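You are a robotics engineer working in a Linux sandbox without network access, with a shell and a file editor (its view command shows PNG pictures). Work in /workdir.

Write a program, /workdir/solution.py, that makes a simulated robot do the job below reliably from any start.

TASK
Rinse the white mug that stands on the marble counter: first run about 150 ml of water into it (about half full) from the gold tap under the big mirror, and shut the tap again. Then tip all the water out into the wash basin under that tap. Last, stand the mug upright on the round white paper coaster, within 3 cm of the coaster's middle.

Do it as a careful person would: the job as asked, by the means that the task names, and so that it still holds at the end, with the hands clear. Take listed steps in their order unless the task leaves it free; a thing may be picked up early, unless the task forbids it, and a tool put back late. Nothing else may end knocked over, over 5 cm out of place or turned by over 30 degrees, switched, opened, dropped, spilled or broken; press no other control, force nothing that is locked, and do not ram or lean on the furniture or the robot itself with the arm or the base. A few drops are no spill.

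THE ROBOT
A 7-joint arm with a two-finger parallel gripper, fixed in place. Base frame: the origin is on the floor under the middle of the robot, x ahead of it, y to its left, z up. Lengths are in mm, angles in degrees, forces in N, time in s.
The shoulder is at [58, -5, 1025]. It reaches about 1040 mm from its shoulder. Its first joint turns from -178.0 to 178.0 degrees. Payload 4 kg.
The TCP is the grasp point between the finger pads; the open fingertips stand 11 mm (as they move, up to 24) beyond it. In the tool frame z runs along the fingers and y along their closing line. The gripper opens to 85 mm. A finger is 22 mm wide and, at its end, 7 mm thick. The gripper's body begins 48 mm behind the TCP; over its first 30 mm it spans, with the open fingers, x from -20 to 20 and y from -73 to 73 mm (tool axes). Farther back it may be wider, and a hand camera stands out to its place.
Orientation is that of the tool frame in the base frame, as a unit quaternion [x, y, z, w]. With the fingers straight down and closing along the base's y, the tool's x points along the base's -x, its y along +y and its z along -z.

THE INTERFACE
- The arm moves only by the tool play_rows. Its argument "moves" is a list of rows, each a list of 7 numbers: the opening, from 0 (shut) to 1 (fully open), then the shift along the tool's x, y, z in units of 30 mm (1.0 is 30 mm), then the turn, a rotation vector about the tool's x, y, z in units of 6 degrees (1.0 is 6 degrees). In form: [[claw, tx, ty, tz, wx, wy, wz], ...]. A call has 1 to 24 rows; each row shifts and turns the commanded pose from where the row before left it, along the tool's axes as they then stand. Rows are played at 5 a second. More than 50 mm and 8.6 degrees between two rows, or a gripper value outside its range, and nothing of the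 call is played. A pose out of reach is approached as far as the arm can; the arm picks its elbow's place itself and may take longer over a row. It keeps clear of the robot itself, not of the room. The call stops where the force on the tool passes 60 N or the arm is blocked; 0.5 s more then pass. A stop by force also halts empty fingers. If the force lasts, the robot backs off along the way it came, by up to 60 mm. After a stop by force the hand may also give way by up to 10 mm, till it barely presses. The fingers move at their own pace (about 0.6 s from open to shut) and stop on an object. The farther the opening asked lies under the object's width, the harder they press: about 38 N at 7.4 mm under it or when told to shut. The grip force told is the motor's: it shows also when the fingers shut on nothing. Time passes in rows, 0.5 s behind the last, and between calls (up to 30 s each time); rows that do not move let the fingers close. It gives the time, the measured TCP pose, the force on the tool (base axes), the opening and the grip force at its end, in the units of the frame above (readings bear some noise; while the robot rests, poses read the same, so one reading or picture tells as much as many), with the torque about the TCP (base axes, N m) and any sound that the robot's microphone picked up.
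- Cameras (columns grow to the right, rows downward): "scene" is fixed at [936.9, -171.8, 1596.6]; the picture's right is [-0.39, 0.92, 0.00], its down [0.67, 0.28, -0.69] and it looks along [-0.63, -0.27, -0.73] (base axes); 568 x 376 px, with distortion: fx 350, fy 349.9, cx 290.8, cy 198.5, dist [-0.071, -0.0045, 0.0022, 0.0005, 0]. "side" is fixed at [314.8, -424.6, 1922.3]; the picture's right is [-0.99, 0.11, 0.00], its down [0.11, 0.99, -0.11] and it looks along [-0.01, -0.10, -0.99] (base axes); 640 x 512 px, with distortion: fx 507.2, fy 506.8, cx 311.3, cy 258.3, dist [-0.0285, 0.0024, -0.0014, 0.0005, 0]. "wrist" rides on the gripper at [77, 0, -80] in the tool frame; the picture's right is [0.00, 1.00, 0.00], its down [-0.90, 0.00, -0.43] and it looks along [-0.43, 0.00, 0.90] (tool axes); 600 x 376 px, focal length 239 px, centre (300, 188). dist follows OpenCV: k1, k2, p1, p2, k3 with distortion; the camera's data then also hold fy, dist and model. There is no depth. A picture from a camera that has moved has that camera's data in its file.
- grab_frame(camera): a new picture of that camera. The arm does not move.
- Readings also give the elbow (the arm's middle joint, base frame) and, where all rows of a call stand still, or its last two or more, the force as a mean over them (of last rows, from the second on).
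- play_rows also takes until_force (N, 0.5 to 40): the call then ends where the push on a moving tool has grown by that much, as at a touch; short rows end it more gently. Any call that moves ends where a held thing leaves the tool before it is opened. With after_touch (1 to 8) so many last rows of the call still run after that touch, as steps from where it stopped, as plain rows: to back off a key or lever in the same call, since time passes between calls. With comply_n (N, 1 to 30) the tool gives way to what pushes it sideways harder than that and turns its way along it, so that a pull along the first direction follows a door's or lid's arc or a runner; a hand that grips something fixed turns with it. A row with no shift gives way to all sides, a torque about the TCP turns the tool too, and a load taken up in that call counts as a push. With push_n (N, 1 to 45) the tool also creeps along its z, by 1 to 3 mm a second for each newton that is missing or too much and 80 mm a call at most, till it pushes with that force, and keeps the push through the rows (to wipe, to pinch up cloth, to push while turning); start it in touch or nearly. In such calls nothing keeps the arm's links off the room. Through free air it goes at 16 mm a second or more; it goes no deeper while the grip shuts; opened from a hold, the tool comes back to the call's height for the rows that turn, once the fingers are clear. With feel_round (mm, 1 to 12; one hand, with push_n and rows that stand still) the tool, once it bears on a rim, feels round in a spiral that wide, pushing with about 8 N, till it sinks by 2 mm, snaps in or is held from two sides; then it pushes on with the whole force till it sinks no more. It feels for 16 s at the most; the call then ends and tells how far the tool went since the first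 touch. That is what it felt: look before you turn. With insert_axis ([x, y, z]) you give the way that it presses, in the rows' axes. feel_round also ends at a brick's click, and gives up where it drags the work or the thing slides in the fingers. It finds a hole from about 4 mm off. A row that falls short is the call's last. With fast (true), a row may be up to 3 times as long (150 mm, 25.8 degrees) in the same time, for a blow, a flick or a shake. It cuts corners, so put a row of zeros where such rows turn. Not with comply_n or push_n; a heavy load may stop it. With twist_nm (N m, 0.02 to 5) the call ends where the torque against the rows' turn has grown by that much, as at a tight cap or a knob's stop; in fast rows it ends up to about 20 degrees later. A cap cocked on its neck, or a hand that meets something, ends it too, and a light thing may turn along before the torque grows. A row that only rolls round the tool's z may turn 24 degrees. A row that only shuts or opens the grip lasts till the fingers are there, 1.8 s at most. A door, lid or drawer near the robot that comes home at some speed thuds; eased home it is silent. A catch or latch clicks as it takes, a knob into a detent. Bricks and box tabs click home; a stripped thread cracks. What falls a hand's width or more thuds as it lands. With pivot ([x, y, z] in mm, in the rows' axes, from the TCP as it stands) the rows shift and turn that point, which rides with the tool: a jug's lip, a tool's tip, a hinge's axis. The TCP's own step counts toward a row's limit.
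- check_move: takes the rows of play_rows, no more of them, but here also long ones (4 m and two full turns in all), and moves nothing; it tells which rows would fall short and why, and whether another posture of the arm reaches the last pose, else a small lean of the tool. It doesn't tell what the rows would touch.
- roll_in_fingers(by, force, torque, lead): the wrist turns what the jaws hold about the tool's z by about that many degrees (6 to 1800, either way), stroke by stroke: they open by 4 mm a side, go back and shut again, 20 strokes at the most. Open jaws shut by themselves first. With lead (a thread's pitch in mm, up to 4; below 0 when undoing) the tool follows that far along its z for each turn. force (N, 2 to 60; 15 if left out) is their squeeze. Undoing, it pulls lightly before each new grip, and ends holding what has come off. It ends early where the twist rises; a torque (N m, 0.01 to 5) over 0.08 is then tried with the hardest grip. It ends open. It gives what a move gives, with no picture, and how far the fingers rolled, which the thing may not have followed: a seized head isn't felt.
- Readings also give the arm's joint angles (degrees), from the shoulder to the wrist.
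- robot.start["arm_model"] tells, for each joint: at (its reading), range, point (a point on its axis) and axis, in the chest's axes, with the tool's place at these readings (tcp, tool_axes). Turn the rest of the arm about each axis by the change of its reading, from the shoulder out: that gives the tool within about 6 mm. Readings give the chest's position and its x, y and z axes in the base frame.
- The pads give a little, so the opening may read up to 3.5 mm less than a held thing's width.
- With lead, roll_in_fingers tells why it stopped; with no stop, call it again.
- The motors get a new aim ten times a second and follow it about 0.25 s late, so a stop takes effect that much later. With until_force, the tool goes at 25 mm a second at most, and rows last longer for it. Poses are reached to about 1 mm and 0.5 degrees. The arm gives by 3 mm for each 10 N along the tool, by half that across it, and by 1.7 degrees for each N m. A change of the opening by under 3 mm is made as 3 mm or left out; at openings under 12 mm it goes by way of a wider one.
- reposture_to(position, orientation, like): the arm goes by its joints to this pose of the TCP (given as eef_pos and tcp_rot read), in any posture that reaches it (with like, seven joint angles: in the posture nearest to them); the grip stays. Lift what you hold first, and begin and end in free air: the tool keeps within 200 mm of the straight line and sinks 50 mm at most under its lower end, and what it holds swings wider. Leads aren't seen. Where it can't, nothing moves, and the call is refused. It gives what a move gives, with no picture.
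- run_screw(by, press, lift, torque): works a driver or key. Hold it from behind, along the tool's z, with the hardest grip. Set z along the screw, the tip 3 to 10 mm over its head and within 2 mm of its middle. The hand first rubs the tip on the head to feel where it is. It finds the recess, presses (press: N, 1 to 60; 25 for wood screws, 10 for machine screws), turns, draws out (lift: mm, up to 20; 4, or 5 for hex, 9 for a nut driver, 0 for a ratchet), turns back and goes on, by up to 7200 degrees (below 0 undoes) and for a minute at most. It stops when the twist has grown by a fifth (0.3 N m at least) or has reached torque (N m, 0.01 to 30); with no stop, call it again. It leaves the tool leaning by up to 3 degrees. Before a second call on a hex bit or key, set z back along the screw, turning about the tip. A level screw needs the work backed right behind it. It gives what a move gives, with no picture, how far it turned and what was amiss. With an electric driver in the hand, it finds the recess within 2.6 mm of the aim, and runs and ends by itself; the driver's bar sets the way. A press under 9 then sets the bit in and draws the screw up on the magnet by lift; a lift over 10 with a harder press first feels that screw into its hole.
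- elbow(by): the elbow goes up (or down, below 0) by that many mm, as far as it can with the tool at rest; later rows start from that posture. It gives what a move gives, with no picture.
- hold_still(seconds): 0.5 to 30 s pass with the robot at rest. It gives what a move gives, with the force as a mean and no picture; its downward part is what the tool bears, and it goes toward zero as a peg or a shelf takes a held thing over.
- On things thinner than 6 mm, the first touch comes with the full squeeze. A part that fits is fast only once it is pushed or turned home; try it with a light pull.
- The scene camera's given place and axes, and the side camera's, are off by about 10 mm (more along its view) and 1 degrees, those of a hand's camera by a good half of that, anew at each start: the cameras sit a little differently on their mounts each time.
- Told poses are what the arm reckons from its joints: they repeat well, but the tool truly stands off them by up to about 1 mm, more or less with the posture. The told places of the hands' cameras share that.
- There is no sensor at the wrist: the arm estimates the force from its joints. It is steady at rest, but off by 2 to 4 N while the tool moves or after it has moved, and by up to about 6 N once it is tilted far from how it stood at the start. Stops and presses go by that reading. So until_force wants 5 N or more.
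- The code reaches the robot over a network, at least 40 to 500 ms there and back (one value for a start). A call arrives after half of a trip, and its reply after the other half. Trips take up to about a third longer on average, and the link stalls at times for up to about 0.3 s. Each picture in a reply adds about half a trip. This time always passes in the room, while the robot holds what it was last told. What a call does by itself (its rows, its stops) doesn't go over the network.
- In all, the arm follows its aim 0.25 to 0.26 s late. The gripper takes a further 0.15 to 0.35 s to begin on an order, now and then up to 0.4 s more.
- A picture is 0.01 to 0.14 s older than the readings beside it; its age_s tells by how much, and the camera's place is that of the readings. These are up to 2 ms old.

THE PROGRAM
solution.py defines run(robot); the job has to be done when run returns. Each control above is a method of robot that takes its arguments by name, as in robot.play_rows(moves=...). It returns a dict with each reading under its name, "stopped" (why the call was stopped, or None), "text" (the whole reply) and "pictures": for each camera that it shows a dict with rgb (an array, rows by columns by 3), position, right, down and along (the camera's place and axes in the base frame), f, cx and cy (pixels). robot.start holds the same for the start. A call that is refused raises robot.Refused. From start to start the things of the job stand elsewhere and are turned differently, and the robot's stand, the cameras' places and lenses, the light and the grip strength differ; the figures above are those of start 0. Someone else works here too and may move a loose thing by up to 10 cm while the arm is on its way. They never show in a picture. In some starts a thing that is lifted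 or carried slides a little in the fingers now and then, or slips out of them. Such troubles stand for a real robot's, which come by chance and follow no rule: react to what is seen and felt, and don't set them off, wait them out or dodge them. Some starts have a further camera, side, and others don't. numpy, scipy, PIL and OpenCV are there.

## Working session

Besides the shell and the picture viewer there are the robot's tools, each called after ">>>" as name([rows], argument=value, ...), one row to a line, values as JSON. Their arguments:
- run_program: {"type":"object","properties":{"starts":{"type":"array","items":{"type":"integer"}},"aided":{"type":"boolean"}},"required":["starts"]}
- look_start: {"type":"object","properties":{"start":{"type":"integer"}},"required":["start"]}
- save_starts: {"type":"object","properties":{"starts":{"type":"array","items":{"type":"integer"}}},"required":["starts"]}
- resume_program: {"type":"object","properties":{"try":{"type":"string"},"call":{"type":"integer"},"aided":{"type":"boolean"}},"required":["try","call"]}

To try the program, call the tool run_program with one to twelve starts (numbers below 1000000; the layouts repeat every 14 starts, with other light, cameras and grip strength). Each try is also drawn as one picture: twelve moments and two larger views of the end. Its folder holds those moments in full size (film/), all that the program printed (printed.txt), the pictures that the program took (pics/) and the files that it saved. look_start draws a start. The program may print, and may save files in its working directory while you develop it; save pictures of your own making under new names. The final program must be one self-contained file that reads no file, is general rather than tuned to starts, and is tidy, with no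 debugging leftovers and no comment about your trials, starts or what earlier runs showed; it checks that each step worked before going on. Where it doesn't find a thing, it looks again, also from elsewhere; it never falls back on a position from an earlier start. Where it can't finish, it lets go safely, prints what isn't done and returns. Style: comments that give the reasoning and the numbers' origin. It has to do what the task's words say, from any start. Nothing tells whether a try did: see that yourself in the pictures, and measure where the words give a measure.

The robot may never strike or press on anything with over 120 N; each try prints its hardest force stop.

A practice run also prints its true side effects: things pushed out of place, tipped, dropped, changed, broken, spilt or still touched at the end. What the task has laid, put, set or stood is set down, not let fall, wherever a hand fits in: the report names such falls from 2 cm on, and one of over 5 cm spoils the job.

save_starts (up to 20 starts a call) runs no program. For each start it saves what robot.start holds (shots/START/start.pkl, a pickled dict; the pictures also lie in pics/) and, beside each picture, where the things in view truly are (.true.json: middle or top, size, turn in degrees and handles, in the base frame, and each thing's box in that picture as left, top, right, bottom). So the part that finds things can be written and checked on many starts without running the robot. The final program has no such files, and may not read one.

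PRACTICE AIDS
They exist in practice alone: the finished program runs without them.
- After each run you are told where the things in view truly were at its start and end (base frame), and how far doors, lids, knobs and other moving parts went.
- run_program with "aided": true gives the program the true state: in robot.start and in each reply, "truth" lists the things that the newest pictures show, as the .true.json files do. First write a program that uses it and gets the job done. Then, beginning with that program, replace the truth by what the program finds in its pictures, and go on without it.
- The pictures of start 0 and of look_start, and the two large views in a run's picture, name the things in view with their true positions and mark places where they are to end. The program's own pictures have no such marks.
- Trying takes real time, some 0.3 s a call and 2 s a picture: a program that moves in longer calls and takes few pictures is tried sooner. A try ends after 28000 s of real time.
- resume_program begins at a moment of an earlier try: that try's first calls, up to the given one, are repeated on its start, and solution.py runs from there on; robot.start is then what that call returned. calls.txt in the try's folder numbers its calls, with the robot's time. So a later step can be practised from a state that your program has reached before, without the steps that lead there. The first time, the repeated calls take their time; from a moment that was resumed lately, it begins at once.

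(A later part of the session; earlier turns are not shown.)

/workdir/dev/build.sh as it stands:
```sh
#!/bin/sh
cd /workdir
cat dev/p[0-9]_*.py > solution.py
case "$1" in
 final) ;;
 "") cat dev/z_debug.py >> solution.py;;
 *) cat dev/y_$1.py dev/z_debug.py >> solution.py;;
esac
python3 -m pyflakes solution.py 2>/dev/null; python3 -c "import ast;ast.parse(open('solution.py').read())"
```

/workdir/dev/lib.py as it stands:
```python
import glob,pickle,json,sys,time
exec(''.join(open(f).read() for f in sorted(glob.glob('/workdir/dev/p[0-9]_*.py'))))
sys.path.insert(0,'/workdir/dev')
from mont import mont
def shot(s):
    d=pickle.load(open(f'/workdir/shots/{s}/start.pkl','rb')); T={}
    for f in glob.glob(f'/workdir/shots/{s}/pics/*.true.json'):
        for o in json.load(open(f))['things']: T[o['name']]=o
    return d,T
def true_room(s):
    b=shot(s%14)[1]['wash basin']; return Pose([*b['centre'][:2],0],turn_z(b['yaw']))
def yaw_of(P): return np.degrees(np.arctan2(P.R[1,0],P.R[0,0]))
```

```bash
cd /workdir && sed -n 400,800p dev/p7_job.py
```

```text
        self.see_held()
        for _ in range(3):
            self.lower(self.holding(rim, azimuth))
            # If it has turned in the fingers meanwhile, it would topple when let go.
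            view, slid = self.see_held()
            if slid < 15:
                break
        seen = view.tool.outer(self.held)
        self.rim = np.array([*self.arm.pose.outer(self.held)[:2], rim[2]])
        self.held, self.handle = None, self.handle + azimuth
        self.let_go()
        return view, seen

    def way_to(self, rim):
        """The hand's stops on the way to a place of the rim on the counter or in the
        basin: low over the counter, down at the basin's end and along its front."""
        here = self.arm.pose.outer(self.held)
        edge, low = np.array([-190, -140, COUNTER + MUG_HEIGHT + CARRY]), np.array([-110, -140, 820.0])
        over_counter, to_counter = here[0] < edge[0] - 10 and here[2] > COUNTER + 60, rim[2] > COUNTER + 60
        way = []
        if here[0] < GLASSES_X:
            way += [[x, here[1], COUNTER + MUG_HEIGHT + OVER_GLASSES] for x in (here[0], GLASSES_X + 120)]
        if over_counter and not to_counter:
            way += [edge, low]
        elif to_counter and not over_counter and here[2] < edge[2] - 15:
            way += [[*here[:2], max(here[2], low[2])], low, edge]
        if not to_counter and max(here[0], rim[0]) > STREAM[0] + 40:
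            way.append([max(here[0], rim[0]), *low[1:]])  # round the stream and the spout
        return [self.holding(np.array(stop, float)) for stop in way]

    def park(self):
        """Stand the mug in the basin, and note the water that shows in it."""
        if self.held is not None:
            self.carry(*self.way_to(PARK), self.holding(PARK + CARRY * UP))
            self.water = find_water(*self.set_down(PARK, ALONG)) or self.water or 0.0

    def bring(self, rim):
        """Carry the mug to a place over the basin, and return a view into it. If it has slid
        or turned in the fingers, or the elbow stays out, stand it down and take it afresh."""
        for _ in range(3):
            self.take()
            self.carry(*self.way_to(rim), self.holding(rim))
            self.arm.lift_elbow()
            view, slid = self.see_held()
            firm = np.isfinite(slid) and np.linalg.norm(self.held - RIM_IN_HAND) < 11 and abs(self.lean) < 10
            if firm and self.arm.width > MUG_WIDTH - 3.5 and self.arm.elbow_out < 35:
                return view
            self.park()
        raise Trouble('the mug could not be carried in a good grip')

    # ------------------------------------------------------------ a mug that fell or stands awkwardly

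    def plan_move(self, mug, failed):
        """The grip and the mug's new place that are least awkward for the whole
        move, or None. Poses of the hand like those that have failed come last."""
        choices = []
        for grip, shallow in all_grips():
            hand = mug @ grip
            if hand.R[2, 2] > -0.45:  # flatter fingers bring the wrist down on the counter
                continue
            top, near, _ = way_in(hand)
            there = self.strain([*between(top, near, 4), hand, *way_over(hand, hand)[:2]])
            if there > 120:
                continue
            # A grip that the hand is lined up for is kept, unless another is clearly better.
            there += shallow + 60 * (1 + hand.R[2, 2]) - 40 * self.arm.is_at(near, 40, 12)
            there += 400 * any(hand.is_near(other, 30, 25) for other in failed)
            points = np.vstack([HAND_POINTS, grip.inner(BODY), grip.inner(HANDLE[::4])])
            for rest, cost in rests():
                goal = rest @ grip
                turn = np.linalg.norm(hand.turn_to(goal))
                # Beyond 170 degrees it is unsure which way round the hand goes.
                if goal.R[2, 2] < -0.45 and turn < 170 and turn + np.linalg.norm(goal.p - hand.p) > 30:
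                    _, aside, before, after, above = way_over(hand, goal)
                    over = max(self.strain([aside, *between(before, after, 9), above], points),
                               self.strain([goal, goal.back(110)]))
                    if over < 120:
                        choices.append((there + over + 60 * (1 + goal.R[2, 2]) + turn / 5 + cost, grip, rest))
        return min(choices, key=lambda choice: choice[0])[1:] if choices else None

    def plan_push(self, mug):
        """The hand's stops for the least awkward push of the mug toward the middle of its ground."""
        x, _, z = mug.outer(-MUG_HEIGHT / 2 * UP)
        goal = np.array([np.clip(x, -80, 80), -125, z] if z < COUNTER else [-420, -190, z])
        best, least = None, np.inf
        for (above, down, end), cost in sorted(strokes(mug, goal), key=lambda stroke: stroke[1]):
            if cost < least:
                top, near, _ = way_in(above)
                strain = self.strain([*between(top, near, 4), above, down, end, end.shifted(60 * UP)], SHUT_POINTS)
                if strain < 120 and strain + cost < least:
                    best, least = (top, near, above, down, end), strain + cost
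        if best is None:
            raise Trouble('the hand has no room at the mug')
        return best

    def push_mug(self, mug):
        """Push a mug that no grip can take away from the walls; it has to be found anew then."""
        arm = self.arm
        top, near, above, down, end = self.plan_push(mug)
        self.rim = self.water = None
        self.travel(top)
        arm.grip(0.0)
        try:
            arm.go(near, above)
            arm.feel(down, 6)
            pressed = arm.pose.shifted(-3 * UP)  # on the mug's top, the arm's give makes that 10 N
            arm.play([pressed, pressed.shifted(end.p - down.p)], 10, 4, until_force=20)
        finally:
            arm.go(at_height(arm.pose, above.p[2]), near)
            arm.grip(1.0)
        raise Trouble('the mug had to be pushed clear')

    def move_mug(self, mug, see):
        """Take the mug, which is given by its frame, and put it down handier in the
        basin. `see` finds the frame anew from where the hand is."""
        arm, failed = self.arm, list(self.tried)
        for looks in range(4):
            grip, rest = self.plan_move(mug, failed) or self.push_mug(mug)
            top, near, hand = way_in(mug @ grip)
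            self.tried.append(hand)
            if looks and arm.is_at(near, 40, 20):
                break
            self.travel(top)
            arm.go(near)
            mug = see(mug)
        else:
            raise Trouble('the pictures of the mug do not agree')
        self.rim = None
        arm.go(near)
        # The fingertips stand 11 mm beyond the TCP, so they pass the widest part even 4 mm short.
        self.close_on_mug(arm.feel(hand, 8) < 4)
        try:
            self.carry(*way_over(hand, rest @ grip), turn=8)
            self.lower(rest @ grip)
        except Trouble:
            if arm.claw == 0:  # still held: straight down until it rests
                arm.feel(at_height(arm.pose, FLOOR + 30), 10)
                self.let_go()
            raise
        self.let_go()
        if rest.R[2, 2] > 0.9:
            self.rim = rest.p

    def turn_mug(self):
        """Move the standing mug to where the usual grip can take it."""
        def see(mug):
            self.see_mug()
            return Pose(self.rim, mug.R)

        self.move_mug(Pose(self.rim, turn_z(self.handle)), see)

    def stand_up(self, mug, views, ground):
        """Right the mug that these views show to have fallen."""
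        def see(mug):
            views.extend(2 * [self.arm.look()])  # the near view counts double
            mug = find_body(views, square(mug.outer(-MUG_HEIGHT / 2 * UP), 40), ground)
            if mug is None:
                raise Trouble('the mug does not lie where it seemed to')
            return mug.turned(find_handle(views, mug)[0])

        self.water = 0.0
        self.move_mug(mug.turned(find_handle(views, mug)[0]), see)

    # ------------------------------------------------------------ the tap

    def turn_knob(self, angle, twist):
        """Turn the knob to an angle, or until the twist shows its stop, and
        tell whether water then runs."""
        arm = self.arm

        def on_knob(turned):
            return hand_pose(KNOB, 90 + turned, 50).back(3)

        self.park()
        self.travel(hand_pose(KNOB_VIEW.p, 90 + self.knob, 50))
        arm.claw = 0.8  # 68 mm: enough for the knob, and clear of the spout's foot
        arm.go(on_knob(self.knob).back(150), on_knob(self.knob).back(45))
        if arm.feel(on_knob(self.knob), 10) < 6:
            arm.grip(0.4)
            if 45 < arm.width < 58:
                self.tap_open = True
                # The twist is estimated from the joints and may end a turn too soon,
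                # so the stop counts only when it is felt a second time.
                for _ in range(4):
                    arm.play([on_knob(angle)], 10, 3, twist_nm=twist)
                    before, self.knob = self.knob, max(wrap(azimuth_of(arm.pose.R[:, 2]) - 90), 0.0)
                    if abs(self.knob - angle) < 4 or (angle < 0 and before < 4):
                        break
        arm.grip(0.8)
        arm.go(arm.pose.back(150), Pose(KNOB_VIEW.p, arm.pose.R))
        arm.grip(1.0)
        arm.swing(OPEN_AIR, self.wrist_up)
        arm.go(STREAM_VIEW)
        return stream_contrast(arm.look()) > 0.035  # a stream gives 0.1 or more, the grain 0.01

    def open_tap(self):
        # 20 degrees give about 14 ml/s: ten seconds for the mug, so that the
        # link's delays cost only a few ml.
        if self.knob < 10 and not self.turn_knob(20, 1.0) and self.knob < 10:
            raise Trouble('the tap did not open')

    def shut_tap(self):
        # Aim 5 degrees past the stop: the arm and the pads give before the twist is felt.
        if self.tap_open and (self.turn_knob(-5, 0.6) or self.knob > 3):
            raise Trouble('the tap still runs')
        self.tap_open = False

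    # ------------------------------------------------------------ water in, water out

    def fill(self):
        """Hold the mug in the stream until it has about the ml asked for, and shut the tap."""
        self.search_mug()
        if self.water is None:  # see what the fall has left in it, and get it from under the tap
            self.take()
            self.park()
        if self.water < WATER - 25:
            self.open_tap()
            beside = STREAM - 90 * heading(ALONG) + 822 * UP
            view = self.bring(beside)
            self.water = find_water(view, view.tool.outer(self.held))
            if self.water < WATER - 12:  # the shortest dip into the stream brings 20 ml
                self.water += self.catch_water(beside, WATER - self.water)
            reckoned = self.water
            self.park()
            # Clock and picture are each good for about 10 ml; if they disagree, the picture counts.
            if abs(self.water - reckoned) < 30:
                self.water = (self.water + reckoned) / 2
            if self.water < WATER - 25:
                raise Trouble('the mug has too little water')
        self.shut_tap()
        if self.water > WATER + 35:
            self.tip_out()
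            raise Trouble('the mug had too much water')

    def catch_water(self, beside, wanted):
        """Tilt the mug back, so that the camera over it stays dry, and move it into
        the stream. The weight's growth tells the flow. Returns the ml caught."""
        arm = self.arm
        outside, inside = (self.holding(rim, dip=22) for rim in (beside, beside + 78 * heading(ALONG)))
        self.carry(outside)
        self.carry(inside)
        # The stream meets the mouth 0.8 s before that call ends. It will leave it
        # 0.4 s into the next move, which begins after the link's delay.
        began, delay, flow = arm.reading['t'] - 0.8, 0.3, 14.0
        rates, last = [], None
        while True:
            caught = flow * (arm.reading['t'] + delay + 0.4 - began)
            left = (wanted - caught) / flow
            if left < (0.5 + delay) / 2:
                break
            seconds, before = 1.0 if left > 2.6 else max(left - delay, 0.5), arm.reading['t']
            arm.rest(seconds)
            self.check_held()
            delay = (delay + arm.reading['t'] - before - seconds) / 2
            now = np.array([*arm.reading['mean force'], arm.reading['t'] - seconds / 2])
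            # Water pulls straight down; a change to the side as well comes from the arm's joints.
            if last is not None and np.linalg.norm((now - last)[:2]) < 0.15:
                rates.append((last - now)[2] / 9.81e-3 / (now - last)[3])
            last = now
            if len(rates) >= 3:
                flow = np.median(rates)
                if flow < 3:
                    caught = 0.0
                    break
        arm.play([outside], 30, 6)  # at once, whatever the elbow does
        self.carry(self.holding(beside))
        return caught

    def tip_out(self):
        """Roll the hand over the middle of the basin until the mug leans by 113 degrees.

        Rolling first and lowering the wrist later lets the water run over the rim
        ahead of the finger, and keeps the camera above it.
        """
        over_basin = np.array([-60.0, -130.0, 850.0])
        self.bring(over_basin)
        for _ in range(3):
            poses = [hand_pose(self.arm.pose.p, ALONG, dip, roll)
                     for dip, roll in ((DIP, 0), (43, 60), (35, 105), (25, 132), (18, 155))]
            self.carry(poses[1], turn=7)
            self.carry(*poses[2:], turn=4)
            self.arm.rest(2.5)  # for the last drops
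            self.carry(*poses[-2::-1], turn=8)
            view = self.bring(over_basin)  # only in the usual grip does the camera see the bottom
            self.water = find_water(view, view.tool.outer(self.held))
            if self.water == 0:
                return
        raise Trouble('water is left in the mug')

    def rinse(self):
        self.fill()
        print(f'The mug holds about {self.water:.0f} ml and the tap is shut.')
        self.search_coaster()  # while the hand is free and the mug is off the counter
        self.tip_out()

    # ------------------------------------------------------------ the coaster

    def place(self):
        """Stand the mug on the coaster and see that it is there."""
        self.search_mug()
        self.search_coaster()
        if abs(self.lean) > 10:  # the steep hand that makes up for it may not reach the coaster
            self.park()
        self.take()
        # The mug hides the counter for 100 mm ahead, so the last look is from 150 mm.
        distance = 200
        for _ in range(6):
            azimuth, _ = self.best_azimuth(self.coaster + MUG_HEIGHT * UP, np.arange(120, 200, 5.0))
            ahead = self.coaster + (MUG_HEIGHT + CARRY) * UP - distance * heading(azimuth)
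            ahead[1] = max(ahead[1], FRONT_Y + 45)  # never carry it out over the floor
            self.carry(*self.way_to(ahead), self.holding(ahead, azimuth))
            (view, _), before = self.see_held(), self.coaster
            view = without_mug(view, mug_in_hand(view.tool, self.held, self.lean).turned(self.handle))
            self.coaster = find_coaster(view, square(before, 130))
            if self.coaster is None:
                raise Trouble('the coaster is not where it was')
            moved = np.linalg.norm(self.coaster - before)
            if moved < 7 and distance == 150:
                break
            distance = 150 if moved < 15 else 200
        # A mug that slid down onto the counter would shove the coaster once it is within
        # 90 mm. From there on, the grip is looked at every 45 mm.
        rim = self.coaster + MUG_HEIGHT * UP
        for stop in line(ahead, rim + CARRY * UP, 11)[[4, 7]]:
            self.carry(self.holding(stop, azimuth))
            self.see_held()
        self.set_down(rim, azimuth)

        # From a slant, the coaster's near part shows around the mug's foot.
        for aside in (0, -25):
            self.arm.go(hand_for(self.rim - 170 * heading(azimuth + aside) + 75 * UP, azimuth + aside))
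            view, _ = self.see_mug()
            self.coaster = find_coaster_under(without_mug(view, Pose(self.rim, turn_z(self.handle))), self.rim)
            if self.coaster is not None and np.linalg.norm((self.coaster - self.rim)[:2]) < 15:
                return self.rise()
        raise Trouble('the mug is not in the middle of the coaster')

    # ------------------------------------------------------------ when things go wrong

    def attempt(self, step, goes):
        for go in range(goes):
            try:
                return step()
            except Trouble as trouble:
                if go == goes - 1:
                    raise
                print(f'Trying again, as {trouble}.')

    def leave_safe(self):
        """Stand the mug down, shut the tap and lift the hand, as far as each still works."""
        for step in (self.park, self.shut_tap, self.rise):
            try:
                self.attempt(step, 2)
            except (Trouble, self.robot.Refused) as trouble:
                print(f'Could not leave things safe: {trouble}.')


def run(robot):
    job = Job(robot)
    steps = [('find the washstand', job.find_room, 2), ('rinse the mug', job.rinse, 15),
             ('stand the mug on the coaster', job.place, 12)]
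    for number, (_, step, goes) in enumerate(steps):
        try:
            job.attempt(step, goes)
        except Exception as trouble:  # whatever it is, the tap must not be left running
            print(f'Stopping, as {trouble}. Not done: ' + ', '.join(name for name, _, _ in steps[number:]) + '.')
            if number > 0:
                job.leave_safe()
            return
    print('The mug is rinsed and stands on the coaster.')
```

```bash
cd /workdir && cat dev/t_cover.py dev/y_drop.py dev/z_debug.py; dev/build.sh final && time python3 dev/t_cover.py 2>&1 | tail -60
```

```text
from lib import *
class R: start=shot(0)[0]
M={0:(-365,-208),1:(-667,-183),2:(-365,-159),3:(-391,-249),4:(-474,-174),5:(-422,-181),6:(-482,-194),7:(-538,-337),8:(-329,-43),9:(-420,-66),10:(-383,-270),11:(-466,-331),12:(-383,-211),13:(-441,-196)}
part=int(sys.argv[1])
for s in range(part,14,2):
    job=Job(R); job.arm.room=true_room(s); out=''; bad=[]
    for r in (0,60,100):
        for a in range(0,360,30 if r else 360):
            p=np.array([*M[s],915.])+r*heading(a)
            if p[1]<FRONT_Y+25 or p[0]>-285 or (p[1]>5 and p[0]<-295): out+='.'; continue
            az,cost=job.best_azimuth(p,np.arange(155,206,5))
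            job.rim=p; h=job.hover(ALONG); hc=job.strain([at_height(h,z) for z in np.linspace(h.p[2],TRAVEL,5)],usual_grip=True)
            if cost<120 and abs(wrap(az-ALONG))<50: c='u'
            else:
                m=Pose(p,np.eye(3))
                if job.plan_move(m,[]): c='m'
                else:
                    try: job.plan_push(m); c='p'
                    except Trouble: c='X'
                bad.append((c,p[:2].round().tolist(),round(cost)))
            out+=c.upper() if hc>120 and c!='X' else c
        out+=' '
    print(s,out,[b for b in bad if b[0]!='m'],flush=True)

# ======== drop practice ========
def run(robot):
    import random
    job=Job(robot); arm=job.arm; job.find_room()
    rnd=random.Random(int(robot.start['eef_pos'][0]*10+robot.start['joint angles'][3]*100))
    for n in range(2):
        kind=KINDS[(n+rnd.randrange(len(KINDS)))%len(KINDS)] if False else rnd.choice(KINDS)
        print('DROP',kind); _p('DROP',kind)
        try:
            job.attempt(lambda:(job.search_mug(),job.take()),5)
            if kind=='edge':
                rim=np.array([rnd.uniform(-250,-170),rnd.uniform(-170,-110),940.]); job.carry(*job.way_to(rim),job.holding(rim))
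            elif kind=='wall':
                rim=np.array([rnd.uniform(-170,-60),rnd.uniform(-185,-150),rnd.uniform(880,930)]); job.carry(*job.way_to(np.array([-110,-140,820.])),job.holding(np.array([-110,-140,880.])),job.holding(rim,dip=rnd.uniform(25,70)))
            elif kind=='fill':
                beside = STREAM - 90 * heading(ALONG) + 822 * UP; job.bring(beside); job.carry(job.holding(beside,dip=22)); job.carry(job.holding(beside+rnd.choice((40,78))*heading(ALONG),dip=22))
            elif kind=='pour':
                job.bring(np.array([-60.0, -130.0, 850.0]))
                poses=[hand_pose(arm.pose.p, ALONG, dip, roll) for dip, roll in ((DIP, 0), (43, 60), (35, 105), (25, 132), (18, 155))]
                job.carry(*poses[1:rnd.choice((2,3,4,5))],turn=8)
            arm.grip(1.0); arm.rest(1.0); job.rim=job.held=job.handle=None
            job.attempt(lambda:(job.search_mug(),job.take()),7)
            print('recovered',arm.reading['t'])
        except Trouble as e:
            print('FAILED',e); break
    job.leave_safe()
KINDS=['edge','wall','wall','fill','pour']


# ======== development only ========
import pickle as _pk, traceback as _tb
np.set_printoptions(suppress=True); _LOG=[]; _SEEN={}; _JOB=[None]; _T=[0]
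def _fmt(v):
    if isinstance(v,Pose): return '%s az%.0f'%(v.p.round(1),azimuth_of(v.R[:,2] if abs(v.R[2,2])<.999 else v.R[:,0]))
    if isinstance(v,tuple): return ' '.join(_fmt(x) for x in v)
    if isinstance(v,np.ndarray): return str(v.round(1))
    if isinstance(v,(float,np.floating)): return '%.3f'%v
    return '' if isinstance(v,View) else str(v)
_F=open('trace.txt','w')
def _p(*a): print('%.1f'%_T[0],*a,file=_F,flush=True)
def _true(room,tr):
    c,h=room.inner(tr['centre']),room.inner(tr['handles'][0]); yaw=tr['yaw']-azimuth_of(room.R[:,0])
    def RR(x): return Rotation.from_euler('ZYX',x,degrees=True).as_matrix()
    def res(x):
        R=RR(x); return np.r_[R@[53.5,0,7.7]-(h-c),np.degrees(np.arccos(np.clip(R[2,2],-1,1)))-tr['tilt'],wrap(x[0]-yaw)*1.5]
    R=RR(min((least_squares(res,[yaw,1,r0+1.]) for r0 in (0,60,120,180,-60,-120)),key=lambda f:f.cost).x); return Pose(c+R@[-19,0,47.5],R)
def _cmp(r):
    M=_SEEN.get('m')
    if not M: return ''
    M=_true(_JOB[0].arm.room,M); ang=lambda a,b: np.degrees(np.arccos(np.clip(a@b,-1,1)))
    return 'ERR %s axis %.0f handle %.0f'%((r.outer([0,0,-47.5])-M.outer([0,0,-47.5])).round(1),ang(r.R[:,2],M.R[:,2]),ang(r.R[:,0],M.R[:,0]))
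def _wrap(name):
    f=globals()[name]
    def g(*a,**k):
        r=f(*a,**k); _p('  ',name,'#%d'%(len(_LOG)-1),_fmt(r),_cmp(r) if name=='find_body' and r else _cmp(a[1].turned(r[0])) if name=='find_handle' else ''); return r
    globals()[name]=g
for _n in ('rough_room','fit_room','find_mug','find_handle','find_coaster','find_coaster_under','find_body','find_held','find_water','stream_contrast'): _wrap(_n)
def _wrapm(name):
    f=getattr(Job,name)
    def g(self,*a,**k):
        _p('>',name,_fmt(a[:1] if name in('stand_up','move_mug','plan_push') else a[:2]))
        try: r=f(self,*a,**k)
        except Trouble as e: _p('!',name,e); raise
        if name in('see_held','take'): _p('   held-nominal (f,s,u)',(hand_pose(np.zeros(3),0,DIP).R@(self.held-RIM_IN_HAND)).round(1),'lean %.0f'%self.lean,'w',self.arm.width,'slid %.0f'%r[1] if r else '')
        if name in('catch_water','turn_knob'): _p('<',name,_fmt(r),'knob %.1f'%self.knob); print(name,_fmt(r),'knob %.1f'%self.knob)
        if name=='plan_push': _p('   push down',_fmt(r[3]),'dip %.0f'%-np.degrees(np.arcsin(r[3].R[2,2])),'stroke',(r[4].p-r[3].p).round())
        if name=='plan_move' and r: _p('   plan hand',_fmt(a[0]@r[0]),'dip %.0f'%-np.degrees(np.arcsin((a[0]@r[0]).R[2,2])),'rest z',r[1].R[:,2].round(1),'x',r[1].R[:,0].round(1))
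        if name=='fill': print('water',round(self.water))
        return r
    setattr(Job,name,g)
for _n in ('find_room','search_mug','search_coaster','take','set_down','park','turn_knob','fill','catch_water','tip_out','place','see_held','stand_up','plan_move','plan_push','move_mug','turn_mug','inspect'): _wrapm(_n)
class _R:
    def __init__(s,r): s.r=r; s.start=r.start; s.Refused=r.Refused; s.last=r.start
    def __getattr__(s,n):
        def g(**k):
            try: r=getattr(s.r,n)(**k)
            except s.r.Refused as e: _p('REFUSED',n,e); raise
            _T[0]=r.get('t',_T[0]); A=_JOB[0].arm; room=A.room
            if n=='grab_frame':
                _LOG.append(dict(pic=r['pictures'][k['camera']],tag=str(len(_LOG)),cam=k['camera'],p=measured(A.reading).p,R=measured(A.reading).R,truth=r.get('truth'),t=_T[0]))
                for o in r.get('truth') or []:
                    if o['name']=='mug':
                        _SEEN['m']=o
                        a=o['yaw']-azimuth_of(room.R[:,0]); _p('   TRUE #%d mug'%(len(_LOG)-1),(room.inner(o['centre'])-19*heading(a)+47.5*UP).round(1),'h%.0f tilt'%wrap(a),o['tilt'],*(() if o['tilt']<8 else ('centre',room.inner(o['centre']).round(),'handle',room.inner(o['handles'][0]).round())))
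                    if o['name']=='paper coaster' and _SEEN.get('c')!=o['centre']: _SEEN['c']=o['centre']; _p('   TRUE coaster',room.inner(o['centre']).round(1))
                    if o['name']=='basin tap knob' and _SEEN.get('k')!=o['now']: _SEEN['k']=o['now']; _p('   TRUE knob',o['now'])
            else:
                P=room.inverse()@Pose(r['eef_pos'],Rotation.from_quat(r['tcp_rot']).as_matrix())
                _p(n[:5],len(k.get('moves',[])),_fmt(P),'F',r.get('mean force') or r['wrist_force'],'w',r['gripper_width'],r['finger_force'],'q',[round(x) for x in r['joint angles']],r['stopped'] or '',r.get('sound') or r.get('sounds') or '')
                
            return r
        return g
_init=Job.__init__
def _i(self,robot): _JOB[0]=self; _init(self,robot)
Job.__init__=_i
_run=run
def run(robot):
    try: _run(_R(robot))
    except Exception: _tb.print_exc()
    A=_JOB[0].arm
    _pk.dump(_LOG,open('log.pkl','wb')); _pk.dump((A.room.p,A.room.R,A.mount.p,A.mount.R),open('fit.pkl','wb')); print('t',_T[0])
Traceback (most recent call last):
  File "/workdir/dev/t_cover.py", line 4, in <module>
    part=int(sys.argv[1])
             ~~~~~~~~^^^
IndexError: list index out of range
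real	0m0.553s
user	0m0.678s
sys	0m0.067s
```

```bash
cd /workdir && (OMP_NUM_THREADS=1 python3 dev/t_cover.py 0 > /tmp/c0.txt 2>&1 & OMP_NUM_THREADS=1 python3 dev/t_cover.py 1 > /tmp/c1.txt 2>&1; wait); cat /tmp/c0.txt /tmp/c1.txt | cut -c1-260
```

```text
0 u uuuuuuuuuuuu ..uuuuuuuuu.  []
2 u uuuuuuuuuuuu ..uuuuuuuuu.  []
4 u uuuuuuuuuuuu uuuummuuuuuu  []
6 u uuuuuuuuuuuu uuuuuuuuuuuu  []
8 u .....uuuuuu. ......uuuu..  []
10 u uuuuuuuuuuuu .uuuuuuu...u  []
12 u uuuuuuuuuuuu .uuuuuuuuuuu  []
1 u uuuuuuuuuuuu uuuuuuuuuuuu  []
3 u uuuuuuuuuuuu uuuuuuuuu.uu  []
5 u uuuuuuuuuuuu uuuuuuuuuuuu  []
7 u uuuuuuu..... uuuuuuu.....  []
9 u uuummmuuuuuu uu...Mmuuuuu  []
11 u uuuuuuu..... uuuuuuu.....  []
13 u uuuuuuuuuuuu uuuuuuuuuuuu  []
```

```bash
cd /workdir && dev/build.sh drop && cat dev/tr.sh
```

```text
#!/bin/sh
# tr.sh run from to : compact trace
awk -v a=$2 -v b=$3 '$1>=a && $1<=b' runs/$1/trace.txt | sed -E 's/F \[[^]]*\] //; s/ +/ /g; s/\. / /g' | cut -c1-${4:-150}
```

>>> run_program(starts=[77,74,69,72,80,81,82,83], aided=true)

```text
start 77: the program ran to its end; ended at 401 s after 164 calls; force stops 0; side effects: mug was dropped, not set down; picture: runs/033_start77/film.png
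truly, at the start (base frame, mm): mug middle [840.0, -237.0, 867.0], turned 180.0 degrees; wash basin middle [321.0, -574.0, 601.0], turned 180.0 degrees; right coaster top [754.0, -412.0, 820.0], turned 166.0 degrees
truly, at the end (base frame, mm): mug middle [362.0, -444.0, 727.0], turned 149.0 degrees; wash basin middle [321.0, -574.0, 601.0], turned 180.0 degrees; right coaster top [754.0, -412.0, 820.0], turned 166.0 degrees; basin tap knob middle [210.0, -748.0, 879.0], turned to 0.0 degrees (shut 0.0, open 90.0)
truly, parts that move: bamboo box drawer slides from 0 (shut) to 150 (open) mm: 0 at the start, 0 to 0 on the way, 0 at the end; basin tap knob turns from 0 (shut) to 90 (open) degrees: 0 at the start, 0 to 0 on the way, 0 at the end; wash basin stopper turns from 0 (shut) to 90 (open) degrees: 90 at the start, 90 to 90 on the way, 90 at the end; top supply drawer slides from 0 (shut) to 360 (open) mm: 0 at the start, 0 to 0 on the way, 0 at the end
DROP wall
recovered 227.7
DROP wall
recovered 386.8
t 400.6

start 74: the program ran to its end; ended at 813 s after 324 calls; force stops 0; side effects: none; picture: runs/033_start74/film.png
truly, at the start (base frame, mm): mug middle [726.0, -500.0, 867.0], turned 180.0 degrees; wash basin middle [271.0, -674.0, 601.0], turned 180.0 degrees; right coaster top [608.0, -643.0, 820.0], turned 1.0 degrees
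truly, at the end (base frame, mm): mug middle [308.0, -551.0, 727.0], turned 178.0 degrees; wash basin middle [271.0, -674.0, 601.0], turned 180.0 degrees; right coaster top [608.0, -643.0, 820.0], turned 1.0 degrees; basin tap knob middle [160.0, -848.0, 879.0], turned to 0.0 degrees (shut 0.0, open 90.0)
truly, parts that move: bamboo box drawer slides from 0 (shut) to 150 (open) mm: 0 at the start, 0 to 0 on the way, 0 at the end; basin tap knob turns from 0 (shut) to 90 (open) degrees: 0 at the start, 0 to 0 on the way, 0 at the end; wash basin stopper turns from 0 (shut) to 90 (open) degrees: 90 at the start, 90 to 90 on the way, 90 at the end
DROP pour
recovered 342.4
DROP pour
Trying again, as a pose was out of reach.
Trying again, as the mug slipped out of the fingers.
recovered 798.3
t 812.5

start 69: the program ran to its end; ended at 412 s after 170 calls; force stops 0; side effects: mug was dropped, not set down; picture: runs/033_start69/film.png
truly, at the start (base frame, mm): mug middle [643.0, -428.0, 867.0], turned 180.0 degrees; wash basin middle [221.0, -624.0, 601.0], turned 180.0 degrees; right coaster top [628.0, -571.0, 820.0], turned -92.0 degrees
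truly, at the end (base frame, mm): mug middle [258.0, -499.0, 727.0], turned 168.0 degrees; wash basin middle [221.0, -624.0, 601.0], turned 180.0 degrees; right coaster top [628.0, -571.0, 820.0], turned -92.0 degrees; basin tap knob middle [110.0, -798.0, 879.0], turned to 0.0 degrees (shut 0.0, open 90.0)
truly, parts that move: basin tap knob turns from 0 (shut) to 90 (open) degrees: 0 at the start, 0 to 0 on the way, 0 at the end; bamboo box drawer slides from 0 (shut) to 150 (open) mm: 0 at the start, 0 to 0 on the way, 0 at the end; wash basin stopper turns from 0 (shut) to 90 (open) degrees: 90 at the start, 90 to 90 on the way, 90 at the end
DROP wall
recovered 99.5
DROP wall
Trying again, as the mug had to be pushed clear.
Trying again, as the mug had to be pushed clear.
recovered 399.2
t 411.8

start 72: the program ran to its end; ended at 761 s after 260 calls; force stops 0; side effects: mug was dropped, not set down; picture: runs/033_start72/film.png
truly, at the start (base frame, mm): mug middle [515.0, 567.0, 867.0], turned -90.0 degrees; wash basin middle [674.0, 221.0, 601.0], turned -90.0 degrees; right coaster top [595.0, 692.0, 820.0], turned -127.0 degrees
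truly, at the end (base frame, mm): mug middle [552.0, 258.0, 727.0], turned -99.0 degrees; wash basin middle [674.0, 221.0, 601.0], turned -90.0 degrees; right coaster top [595.0, 692.0, 820.0], turned -127.0 degrees; basin tap knob middle [848.0, 110.0, 879.0], turned to 0.0 degrees (shut 0.0, open 90.0)
truly, parts that move: basin tap knob turns from 0 (shut) to 90 (open) degrees: 0 at the start, 0 to 0 on the way, 0 at the end; bamboo box drawer slides from 0 (shut) to 150 (open) mm: 0 at the start, 0 to 0 on the way, 0 at the end; wash basin stopper turns from 0 (shut) to 90 (open) degrees: 90 at the start, 84.8 to 90 on the way, 84.8 at the end
DROP edge
Trying again, as the mug had to be pushed clear.
Trying again, as the mug did not come between the fingers.
recovered 410.8
DROP edge
Trying again, as the mug had to be pushed clear.
Trying again, as the mug had to be pushed clear.
recovered 743.0
t 760.7

start 80: the program ran to its end; ended at 733 s after 254 calls; force stops 0; side effects: mug tipped; mug was dropped, not set down; mug was let fall 17 cm into its place; picture: runs/033_start80/film.png
truly, at the start (base frame, mm): mug middle [535.0, -354.0, 867.0], turned 180.0 degrees; wash basin middle [171.0, -624.0, 601.0], turned 180.0 degrees; right coaster top [669.0, -486.0, 820.0], turned -170.0 degrees
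truly, at the end (base frame, mm): mug middle [334.0, -438.0, 711.0], turned -92.0 degrees; wash basin middle [171.0, -624.0, 601.0], turned 180.0 degrees; right coaster top [669.0, -486.0, 820.0], turned -170.0 degrees; soap dish middle [320.0, -775.0, 826.0], turned 162.0 degrees; guest soap middle [322.0, -784.0, 835.0], turned -150.0 degrees
truly, parts that move: bamboo box drawer slides from 0 (shut) to 150 (open) mm: 0 at the start, 0 to 0 on the way, 0 at the end; basin tap knob turns from 0 (shut) to 90 (open) degrees: 0 at the start, 0 to 0 on the way, 0 at the end; wash basin stopper turns from 0 (shut) to 90 (open) degrees: 90 at the start, 90 to 90 on the way, 90 at the end; top supply drawer slides from 0 (shut) to 360 (open) mm: 0 at the start, 0 to 0 on the way, 0 at the end; left cleaning cupboard door turns from 0 (shut) to 100 (open) degrees: 0 at the start, 0 to 0 on the way, 0 at the end; right cleaning cupboard door turns from 0 (shut) to 100 (open) degrees: 0 at the start, 0 to 0 on the way, 0 at the end; top narrow drawer slides from 0 (shut) to 360 (open) mm: 0 at the start, 0 to 0 on the way, 0 at the end
DROP wall
Trying again, as the mug is not where it was.
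Trying again, as the mug is not where it was.
recovered 372.0
DROP edge
Trying again, as the mug had to be pushed clear.
Trying again, as the mug had to be pushed clear.
Trying again, as the mug had to be pushed clear.
Trying again, as the mug had to be pushed clear.
Trying again, as the mug had to be pushed clear.
Trying again, as the mug had to be pushed clear.
FAILED the mug had to be pushed clear
t 732.8

start 81: the program ran to its end; ended at 414 s after 162 calls; force stops 0; side effects: mug was dropped, not set down; mug was let fall 6 cm into its place; picture: runs/033_start81/film.png
truly, at the start (base frame, mm): mug middle [668.0, -293.0, 867.0], turned 180.0 degrees; wash basin middle [221.0, -624.0, 601.0], turned -180.0 degrees; right coaster top [691.0, -579.0, 820.0], turned -156.0 degrees
truly, at the end (base frame, mm): mug middle [259.0, -500.0, 727.0], turned 169.0 degrees; wash basin middle [221.0, -624.0, 601.0], turned -180.0 degrees; right coaster top [691.0, -579.0, 820.0], turned -156.0 degrees; basin tap knob middle [110.0, -798.0, 879.0], turned to 0.0 degrees (shut 0.0, open 90.0)
truly, parts that move: bamboo box drawer slides from 0 (shut) to 150 (open) mm: 0 at the start, 0 to 0 on the way, 0 at the end; basin tap knob turns from 0 (shut) to 90 (open) degrees: 0 at the start, 0 to 0 on the way, 0 at the end; wash basin stopper turns from 0 (shut) to 90 (open) degrees: 90 at the start, 90 to 90 on the way, 90 at the end; top supply drawer slides from 0 (shut) to 360 (open) mm: 0 at the start, 0 to 0 on the way, 0 at the end; left cleaning cupboard door turns from 0 (shut) to 100 (open) degrees: 0 at the start, 0 to 0 on the way, 0 at the end; right cleaning cupboard door turns from 0 (shut) to 100 (open) degrees: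 0 at the start, 0 to 0 on the way, 0 at the end; top narrow drawer slides from 0 (shut) to 360 (open) mm: 0 at the start, 0 to 0 on the way, 0 at the end
DROP pour
recovered 112.1
DROP edge
recovered 400.1
t 414.1

start 82: the program ran to its end; ended at 212 s after 70 calls; force stops 0; side effects: mug was dropped, not set down; mug was let fall 7 cm into its place; picture: runs/033_start82/film.png
truly, at the start (base frame, mm): mug middle [413.0, 435.0, 867.0], turned -90.0 degrees; wash basin middle [624.0, 71.0, 601.0], turned -90.0 degrees; right coaster top [597.0, 583.0, 820.0], turned 21.0 degrees
truly, at the end (base frame, mm): mug middle [495.0, 133.0, 727.0], turned -110.0 degrees; wash basin middle [624.0, 71.0, 601.0], turned -90.0 degrees; right coaster top [597.0, 583.0, 820.0], turned 21.0 degrees; soap dish middle [775.0, 220.0, 826.0], turned -108.0 degrees; guest soap middle [784.0, 222.0, 835.0], turned -60.0 degrees
truly, parts that move: basin tap knob turns from 0 (shut) to 90 (open) degrees: 0 at the start, 0 to 0 on the way, 0 at the end; bamboo box drawer slides from 0 (shut) to 150 (open) mm: 0 at the start, 0 to 0 on the way, 0 at the end; wash basin stopper turns from 0 (shut) to 90 (open) degrees: 90 at the start, 90 to 90 on the way, 90 at the end
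DROP pour
recovered 203.5
DROP wall
FAILED the mug slipped out of the fingers
t 211.7

start 83: the program ran to its end; ended at 451 s after 172 calls; force stops 0; side effects: none; picture: runs/033_start83/film.png
truly, at the start (base frame, mm): mug middle [643.0, -428.0, 867.0], turned 180.0 degrees; wash basin middle [221.0, -624.0, 601.0], turned 180.0 degrees; right coaster top [628.0, -571.0, 820.0], turned -92.0 degrees; hair slide middle [-348.0, -420.0, 840.0], turned 83.0 degrees
truly, at the end (base frame, mm): mug middle [261.0, -495.0, 727.0], turned 146.0 degrees; wash basin middle [221.0, -624.0, 601.0], turned 180.0 degrees; right coaster top [628.0, -571.0, 820.0], turned -92.0 degrees; basin tap knob middle [110.0, -798.0, 879.0], turned to 0.0 degrees (shut 0.0, open 90.0)
truly, parts that move: basin tap knob turns from 0 (shut) to 90 (open) degrees: 0 at the start, 0 to 0 on the way, 0 at the end; bamboo box drawer slides from 0 (shut) to 150 (open) mm: 0 at the start, 0 to 0 on the way, 0 at the end; wash basin stopper turns from 0 (shut) to 90 (open) degrees: 90 at the start, 90 to 90 on the way, 90 at the end
DROP edge
recovered 211.3
DROP pour
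recovered 437.4
t 451.3
```

```bash
cd /workdir; awk '$1>=372' runs/033_start80/trace.txt | grep -E "find_body|push|TRUE #.*tilt|Trying|!" | awk '/TRUE/{l=$0;next}{if(l)print l; l=""; print}' | cut -c1-170 | head -70
```

```text
405.1    TRUE #35 mug [-164.4 -206.4  758.5] h88 tilt 89 centre [-164. -187.  711.] handle [-155. -139.  687.]
405.1    find_body #35 [-114.9 -201.8  723.1] az-1 ERR [2.  3.1 1.3] axis 2 handle 117
405.1 > plan_push [-114.9 -201.8  723.1] az-1
405.1    push down [-158.2 -194.2  757.5] az-120 dip 70 stroke [59. 54.  0.]
437.6 ! move_mug the mug had to be pushed clear
437.6 ! stand_up the mug had to be pushed clear
437.6 ! search_mug the mug had to be pushed clear
454.6    TRUE #39 mug [-164.4 -206.4  758.5] h88 tilt 89 centre [-164. -187.  711.] handle [-155. -139.  687.]
454.6    find_body #39 [-116.  -202.4  721.7] az-1 ERR [0.9 2.9 0.5] axis 1 handle 117
454.6 > plan_push [-116.  -202.4  721.7] az-1
454.6    push down [-159.3 -194.4  755.9] az-120 dip 70 stroke [59. 54.  0.]
488.1 ! move_mug the mug had to be pushed clear
488.1 ! stand_up the mug had to be pushed clear
488.1 ! search_mug the mug had to be pushed clear
504.8    TRUE #43 mug [-164.4 -206.4  758.5] h88 tilt 89 centre [-164. -187.  711.] handle [-155. -139.  687.]
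504.8    find_body #43 [-115.6 -202.5  721.3] az-1 ERR [1.2 3.  0.2] axis 1 handle 117
504.8 > plan_push [-115.6 -202.5  721.3] az-1
504.8    push down [-159.  -194.3  755.7] az-120 dip 70 stroke [59. 54.  0.]
538.0 ! move_mug the mug had to be pushed clear
538.0 ! stand_up the mug had to be pushed clear
538.0 ! search_mug the mug had to be pushed clear
554.8    TRUE #47 mug [-164.4 -206.4  758.5] h88 tilt 89 centre [-164. -187.  711.] handle [-155. -139.  687.]
554.8    find_body #47 [-115.5 -202.3  721.7] az-1 ERR [1.3 2.9 0.5] axis 1 handle 117
554.8 > plan_push [-115.5 -202.3  721.7] az-1
554.8    push down [-158.9 -194.4  756.1] az-120 dip 70 stroke [59. 54.  0.]
585.9 ! move_mug the mug had to be pushed clear
585.9 ! stand_up the mug had to be pushed clear
585.9 ! search_mug the mug had to be pushed clear
602.6    TRUE #51 mug [-164.4 -206.4  758.5] h88 tilt 89 centre [-164. -187.  711.] handle [-155. -139.  687.]
602.6    find_body #51 [-115.2 -202.1  722.8] az-1 ERR [1.6 3.2 1.6] axis 1 handle 117
602.6 > plan_push [-115.2 -202.1  722.8] az-1
602.6    push down [-158.6 -194.1  757. ] az-120 dip 70 stroke [59. 54.  0.]
633.6 ! move_mug the mug had to be pushed clear
633.6 ! stand_up the mug had to be pushed clear
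633.6 ! search_mug the mug had to be pushed clear
650.4    TRUE #55 mug [-164.4 -206.4  758.5] h88 tilt 89 centre [-164. -187.  711.] handle [-155. -139.  687.]
650.4    find_body #55 [-115.4 -201.9  723.8] az-1 ERR [1.4 3.1 1.6] axis 2 handle 117
650.4 > plan_push [-115.4 -201.9  723.8] az-1
650.4    push down [-158.8 -194.2  758.1] az-120 dip 70 stroke [59. 54.  0.]
682.6 ! move_mug the mug had to be pushed clear
682.6 ! stand_up the mug had to be pushed clear
682.6 ! search_mug the mug had to be pushed clear
699.5    TRUE #59 mug [-164.4 -206.4  758.5] h88 tilt 89 centre [-164. -187.  711.] handle [-155. -139.  687.]
699.5    find_body #59 [-115.6 -202.9  721.5] az-2 ERR [1.3 2.9 0.4] axis 1 handle 117
699.5 > plan_push [-115.6 -202.9  721.5] az-2
699.5    push down [-158.9 -194.5  755.9] az-120 dip 70 stroke [59. 54.  0.]
730.9 ! move_mug the mug had to be pushed clear
730.9 ! stand_up the mug had to be pushed clear
730.9 ! search_mug the mug had to be pushed clear
```

View /workdir/runs/033_start80/film.png

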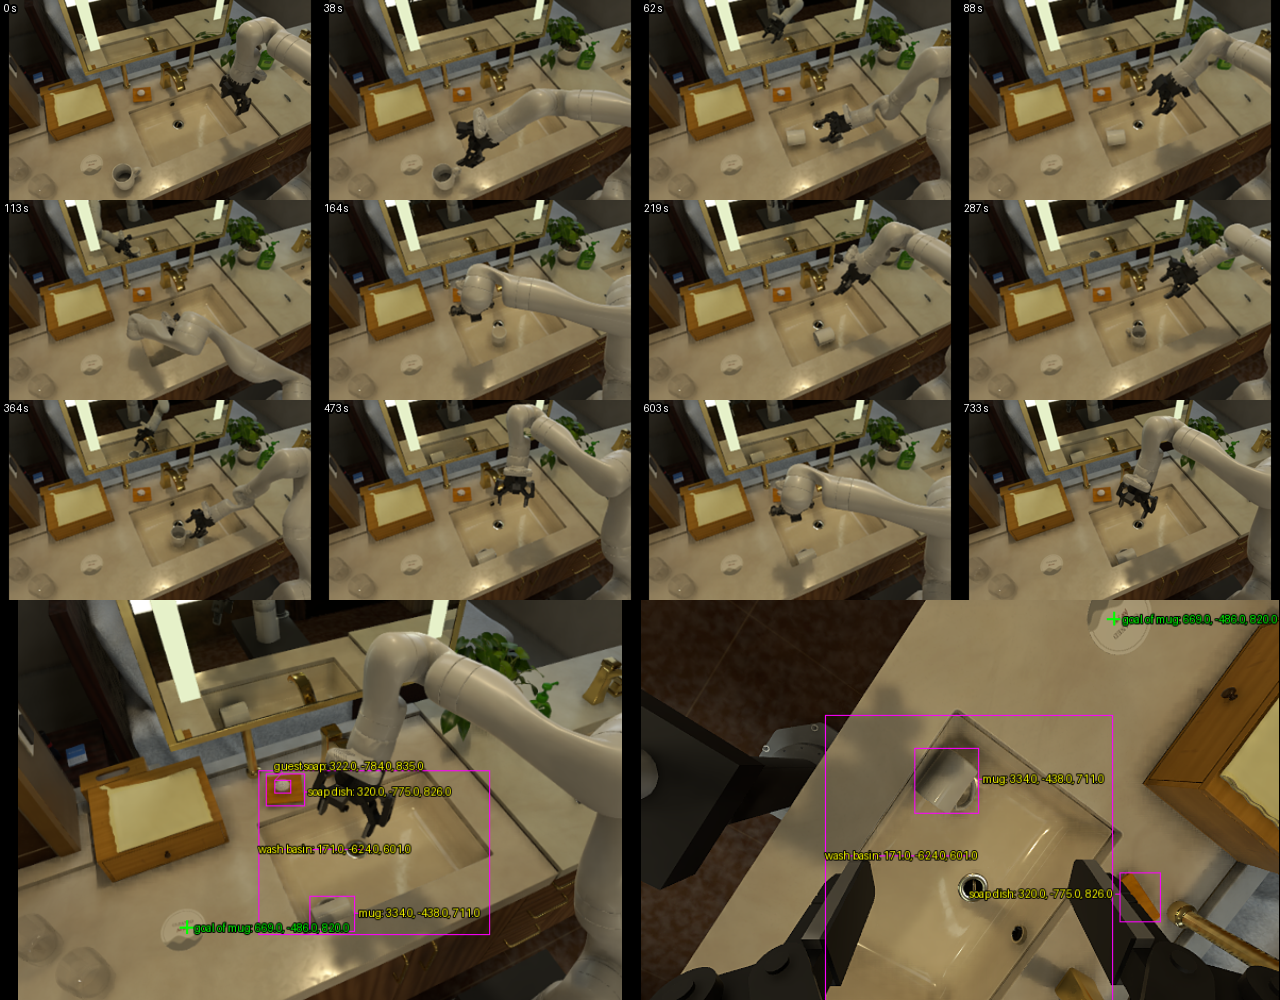

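```bash
cd /workdir && awk '$1>=405 && $1<=438' runs/033_start80/trace.txt | sed -E 's/ +/ /g' | cut -c1-200; echo; for s in 69 72; do awk '/plan_push/{f=1} f&&/push down|stop|force|TRUE #.*tilt/{print}' runs/033_start$s/trace.txt | grep -E "push down|grown|touch" | cut -c1-220; done
```

```text
405.1 repos 0 [-210.1 -169.9 1100.2] az80 F [-0.2, -1.4, 0.0] w 85.2 0.0 q [-41, 22, 2, 76, 24, 68, -64] 
405.1 TRUE #35 mug [-164.4 -206.4 758.5] h88 tilt 89 centre [-164. -187. 711.] handle [-155. -139. 687.]
405.1 find_body #35 [-114.9 -201.8 723.1] az-1 ERR [2. 3.1 1.3] axis 2 handle 117
405.1 > stand_up [-114.9 -201.8 723.1] az-1
405.1 find_handle #35 243.000 True ERR [2. 3.1 1.3] axis 2 handle 0
405.1 > move_mug [-114.9 -201.8 723.1] az-1
405.1 > plan_move [-114.9 -201.8 723.1] az-1 []
405.1 > plan_push [-114.9 -201.8 723.1] az-1
405.1 push down [-158.2 -194.2 757.5] az-120 dip 70 stroke [59. 54. 0.]
422.7 repos 0 [ -55.2 -199.9 1099.9] az-120 F [0.9, -0.3, 0.0] w 85.2 0.0 q [-79, 31, -2, 59, -13, 105, 135] 
424.4 play_ 1 [ -55.3 -200. 1100. ] az-120 F [0.78, 0.05, -0.04] w 0.0 20.0 q [-79, 31, -2, 59, -13, 105, 135] 
427.1 play_ 10 [-158.1 -194.2 817.2] az-120 F [0.63, 0.4, 0.27] w 0.0 20.9 q [-69, 49, -3, 79, -15, 65, 135] 
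429.7 play_ 6 [-158.7 -193.5 782.4] az-120 F [0.7, -0.5, 2.1] w 0.0 20.2 q [-70, 52, -4, 80, -15, 61, 136] stopped in row 5: the force on the tool changed by as much as was asked; the commanded pose n
433.8 play_ 9 [ -99.6 -139.9 779.3] az-120 F [0.2, 0.4, -0.6] w 0.0 20.0 q [-76, 56, -3, 71, -13, 68, 141] 
435.7 play_ 6 [-135.1 -156.6 940.6] az-120 F [0.04, 0.53, 0.91] w 0.0 20.1 q [-73, 44, -4, 64, -12, 85, 132] 
437.6 play_ 1 [-135.2 -156.6 939.6] az-121 F [0.38, 0.1, 0.64] w 84.7 0.1 q [-73, 44, -4, 64, -12, 85, 132] 
437.6 ! move_mug the mug had to be pushed clear
437.6 ! stand_up the mug had to be pushed clear
437.6 ! search_mug the mug had to be pushed clear
437.6 > search_mug 

141.6    push down [ 153.1 -210.2  755.5] az90 dip 85 stroke [-91.  12.   0.]
183.8    push down [ -70.2 -202.5  758. ] az90 dip 85 stroke [79. 14.  0.]
87.5    push down [-211.6 -194.7  785.4] az180 dip 85 stroke [98.  8.  0.]
446.1    push down [180.   26.1 754.2] az60 dip 50 stroke [-44. -67.   0.]
501.2    push down [143.1  11.2 760.2] az90 dip 85 stroke [-38. -83.   0.]
```

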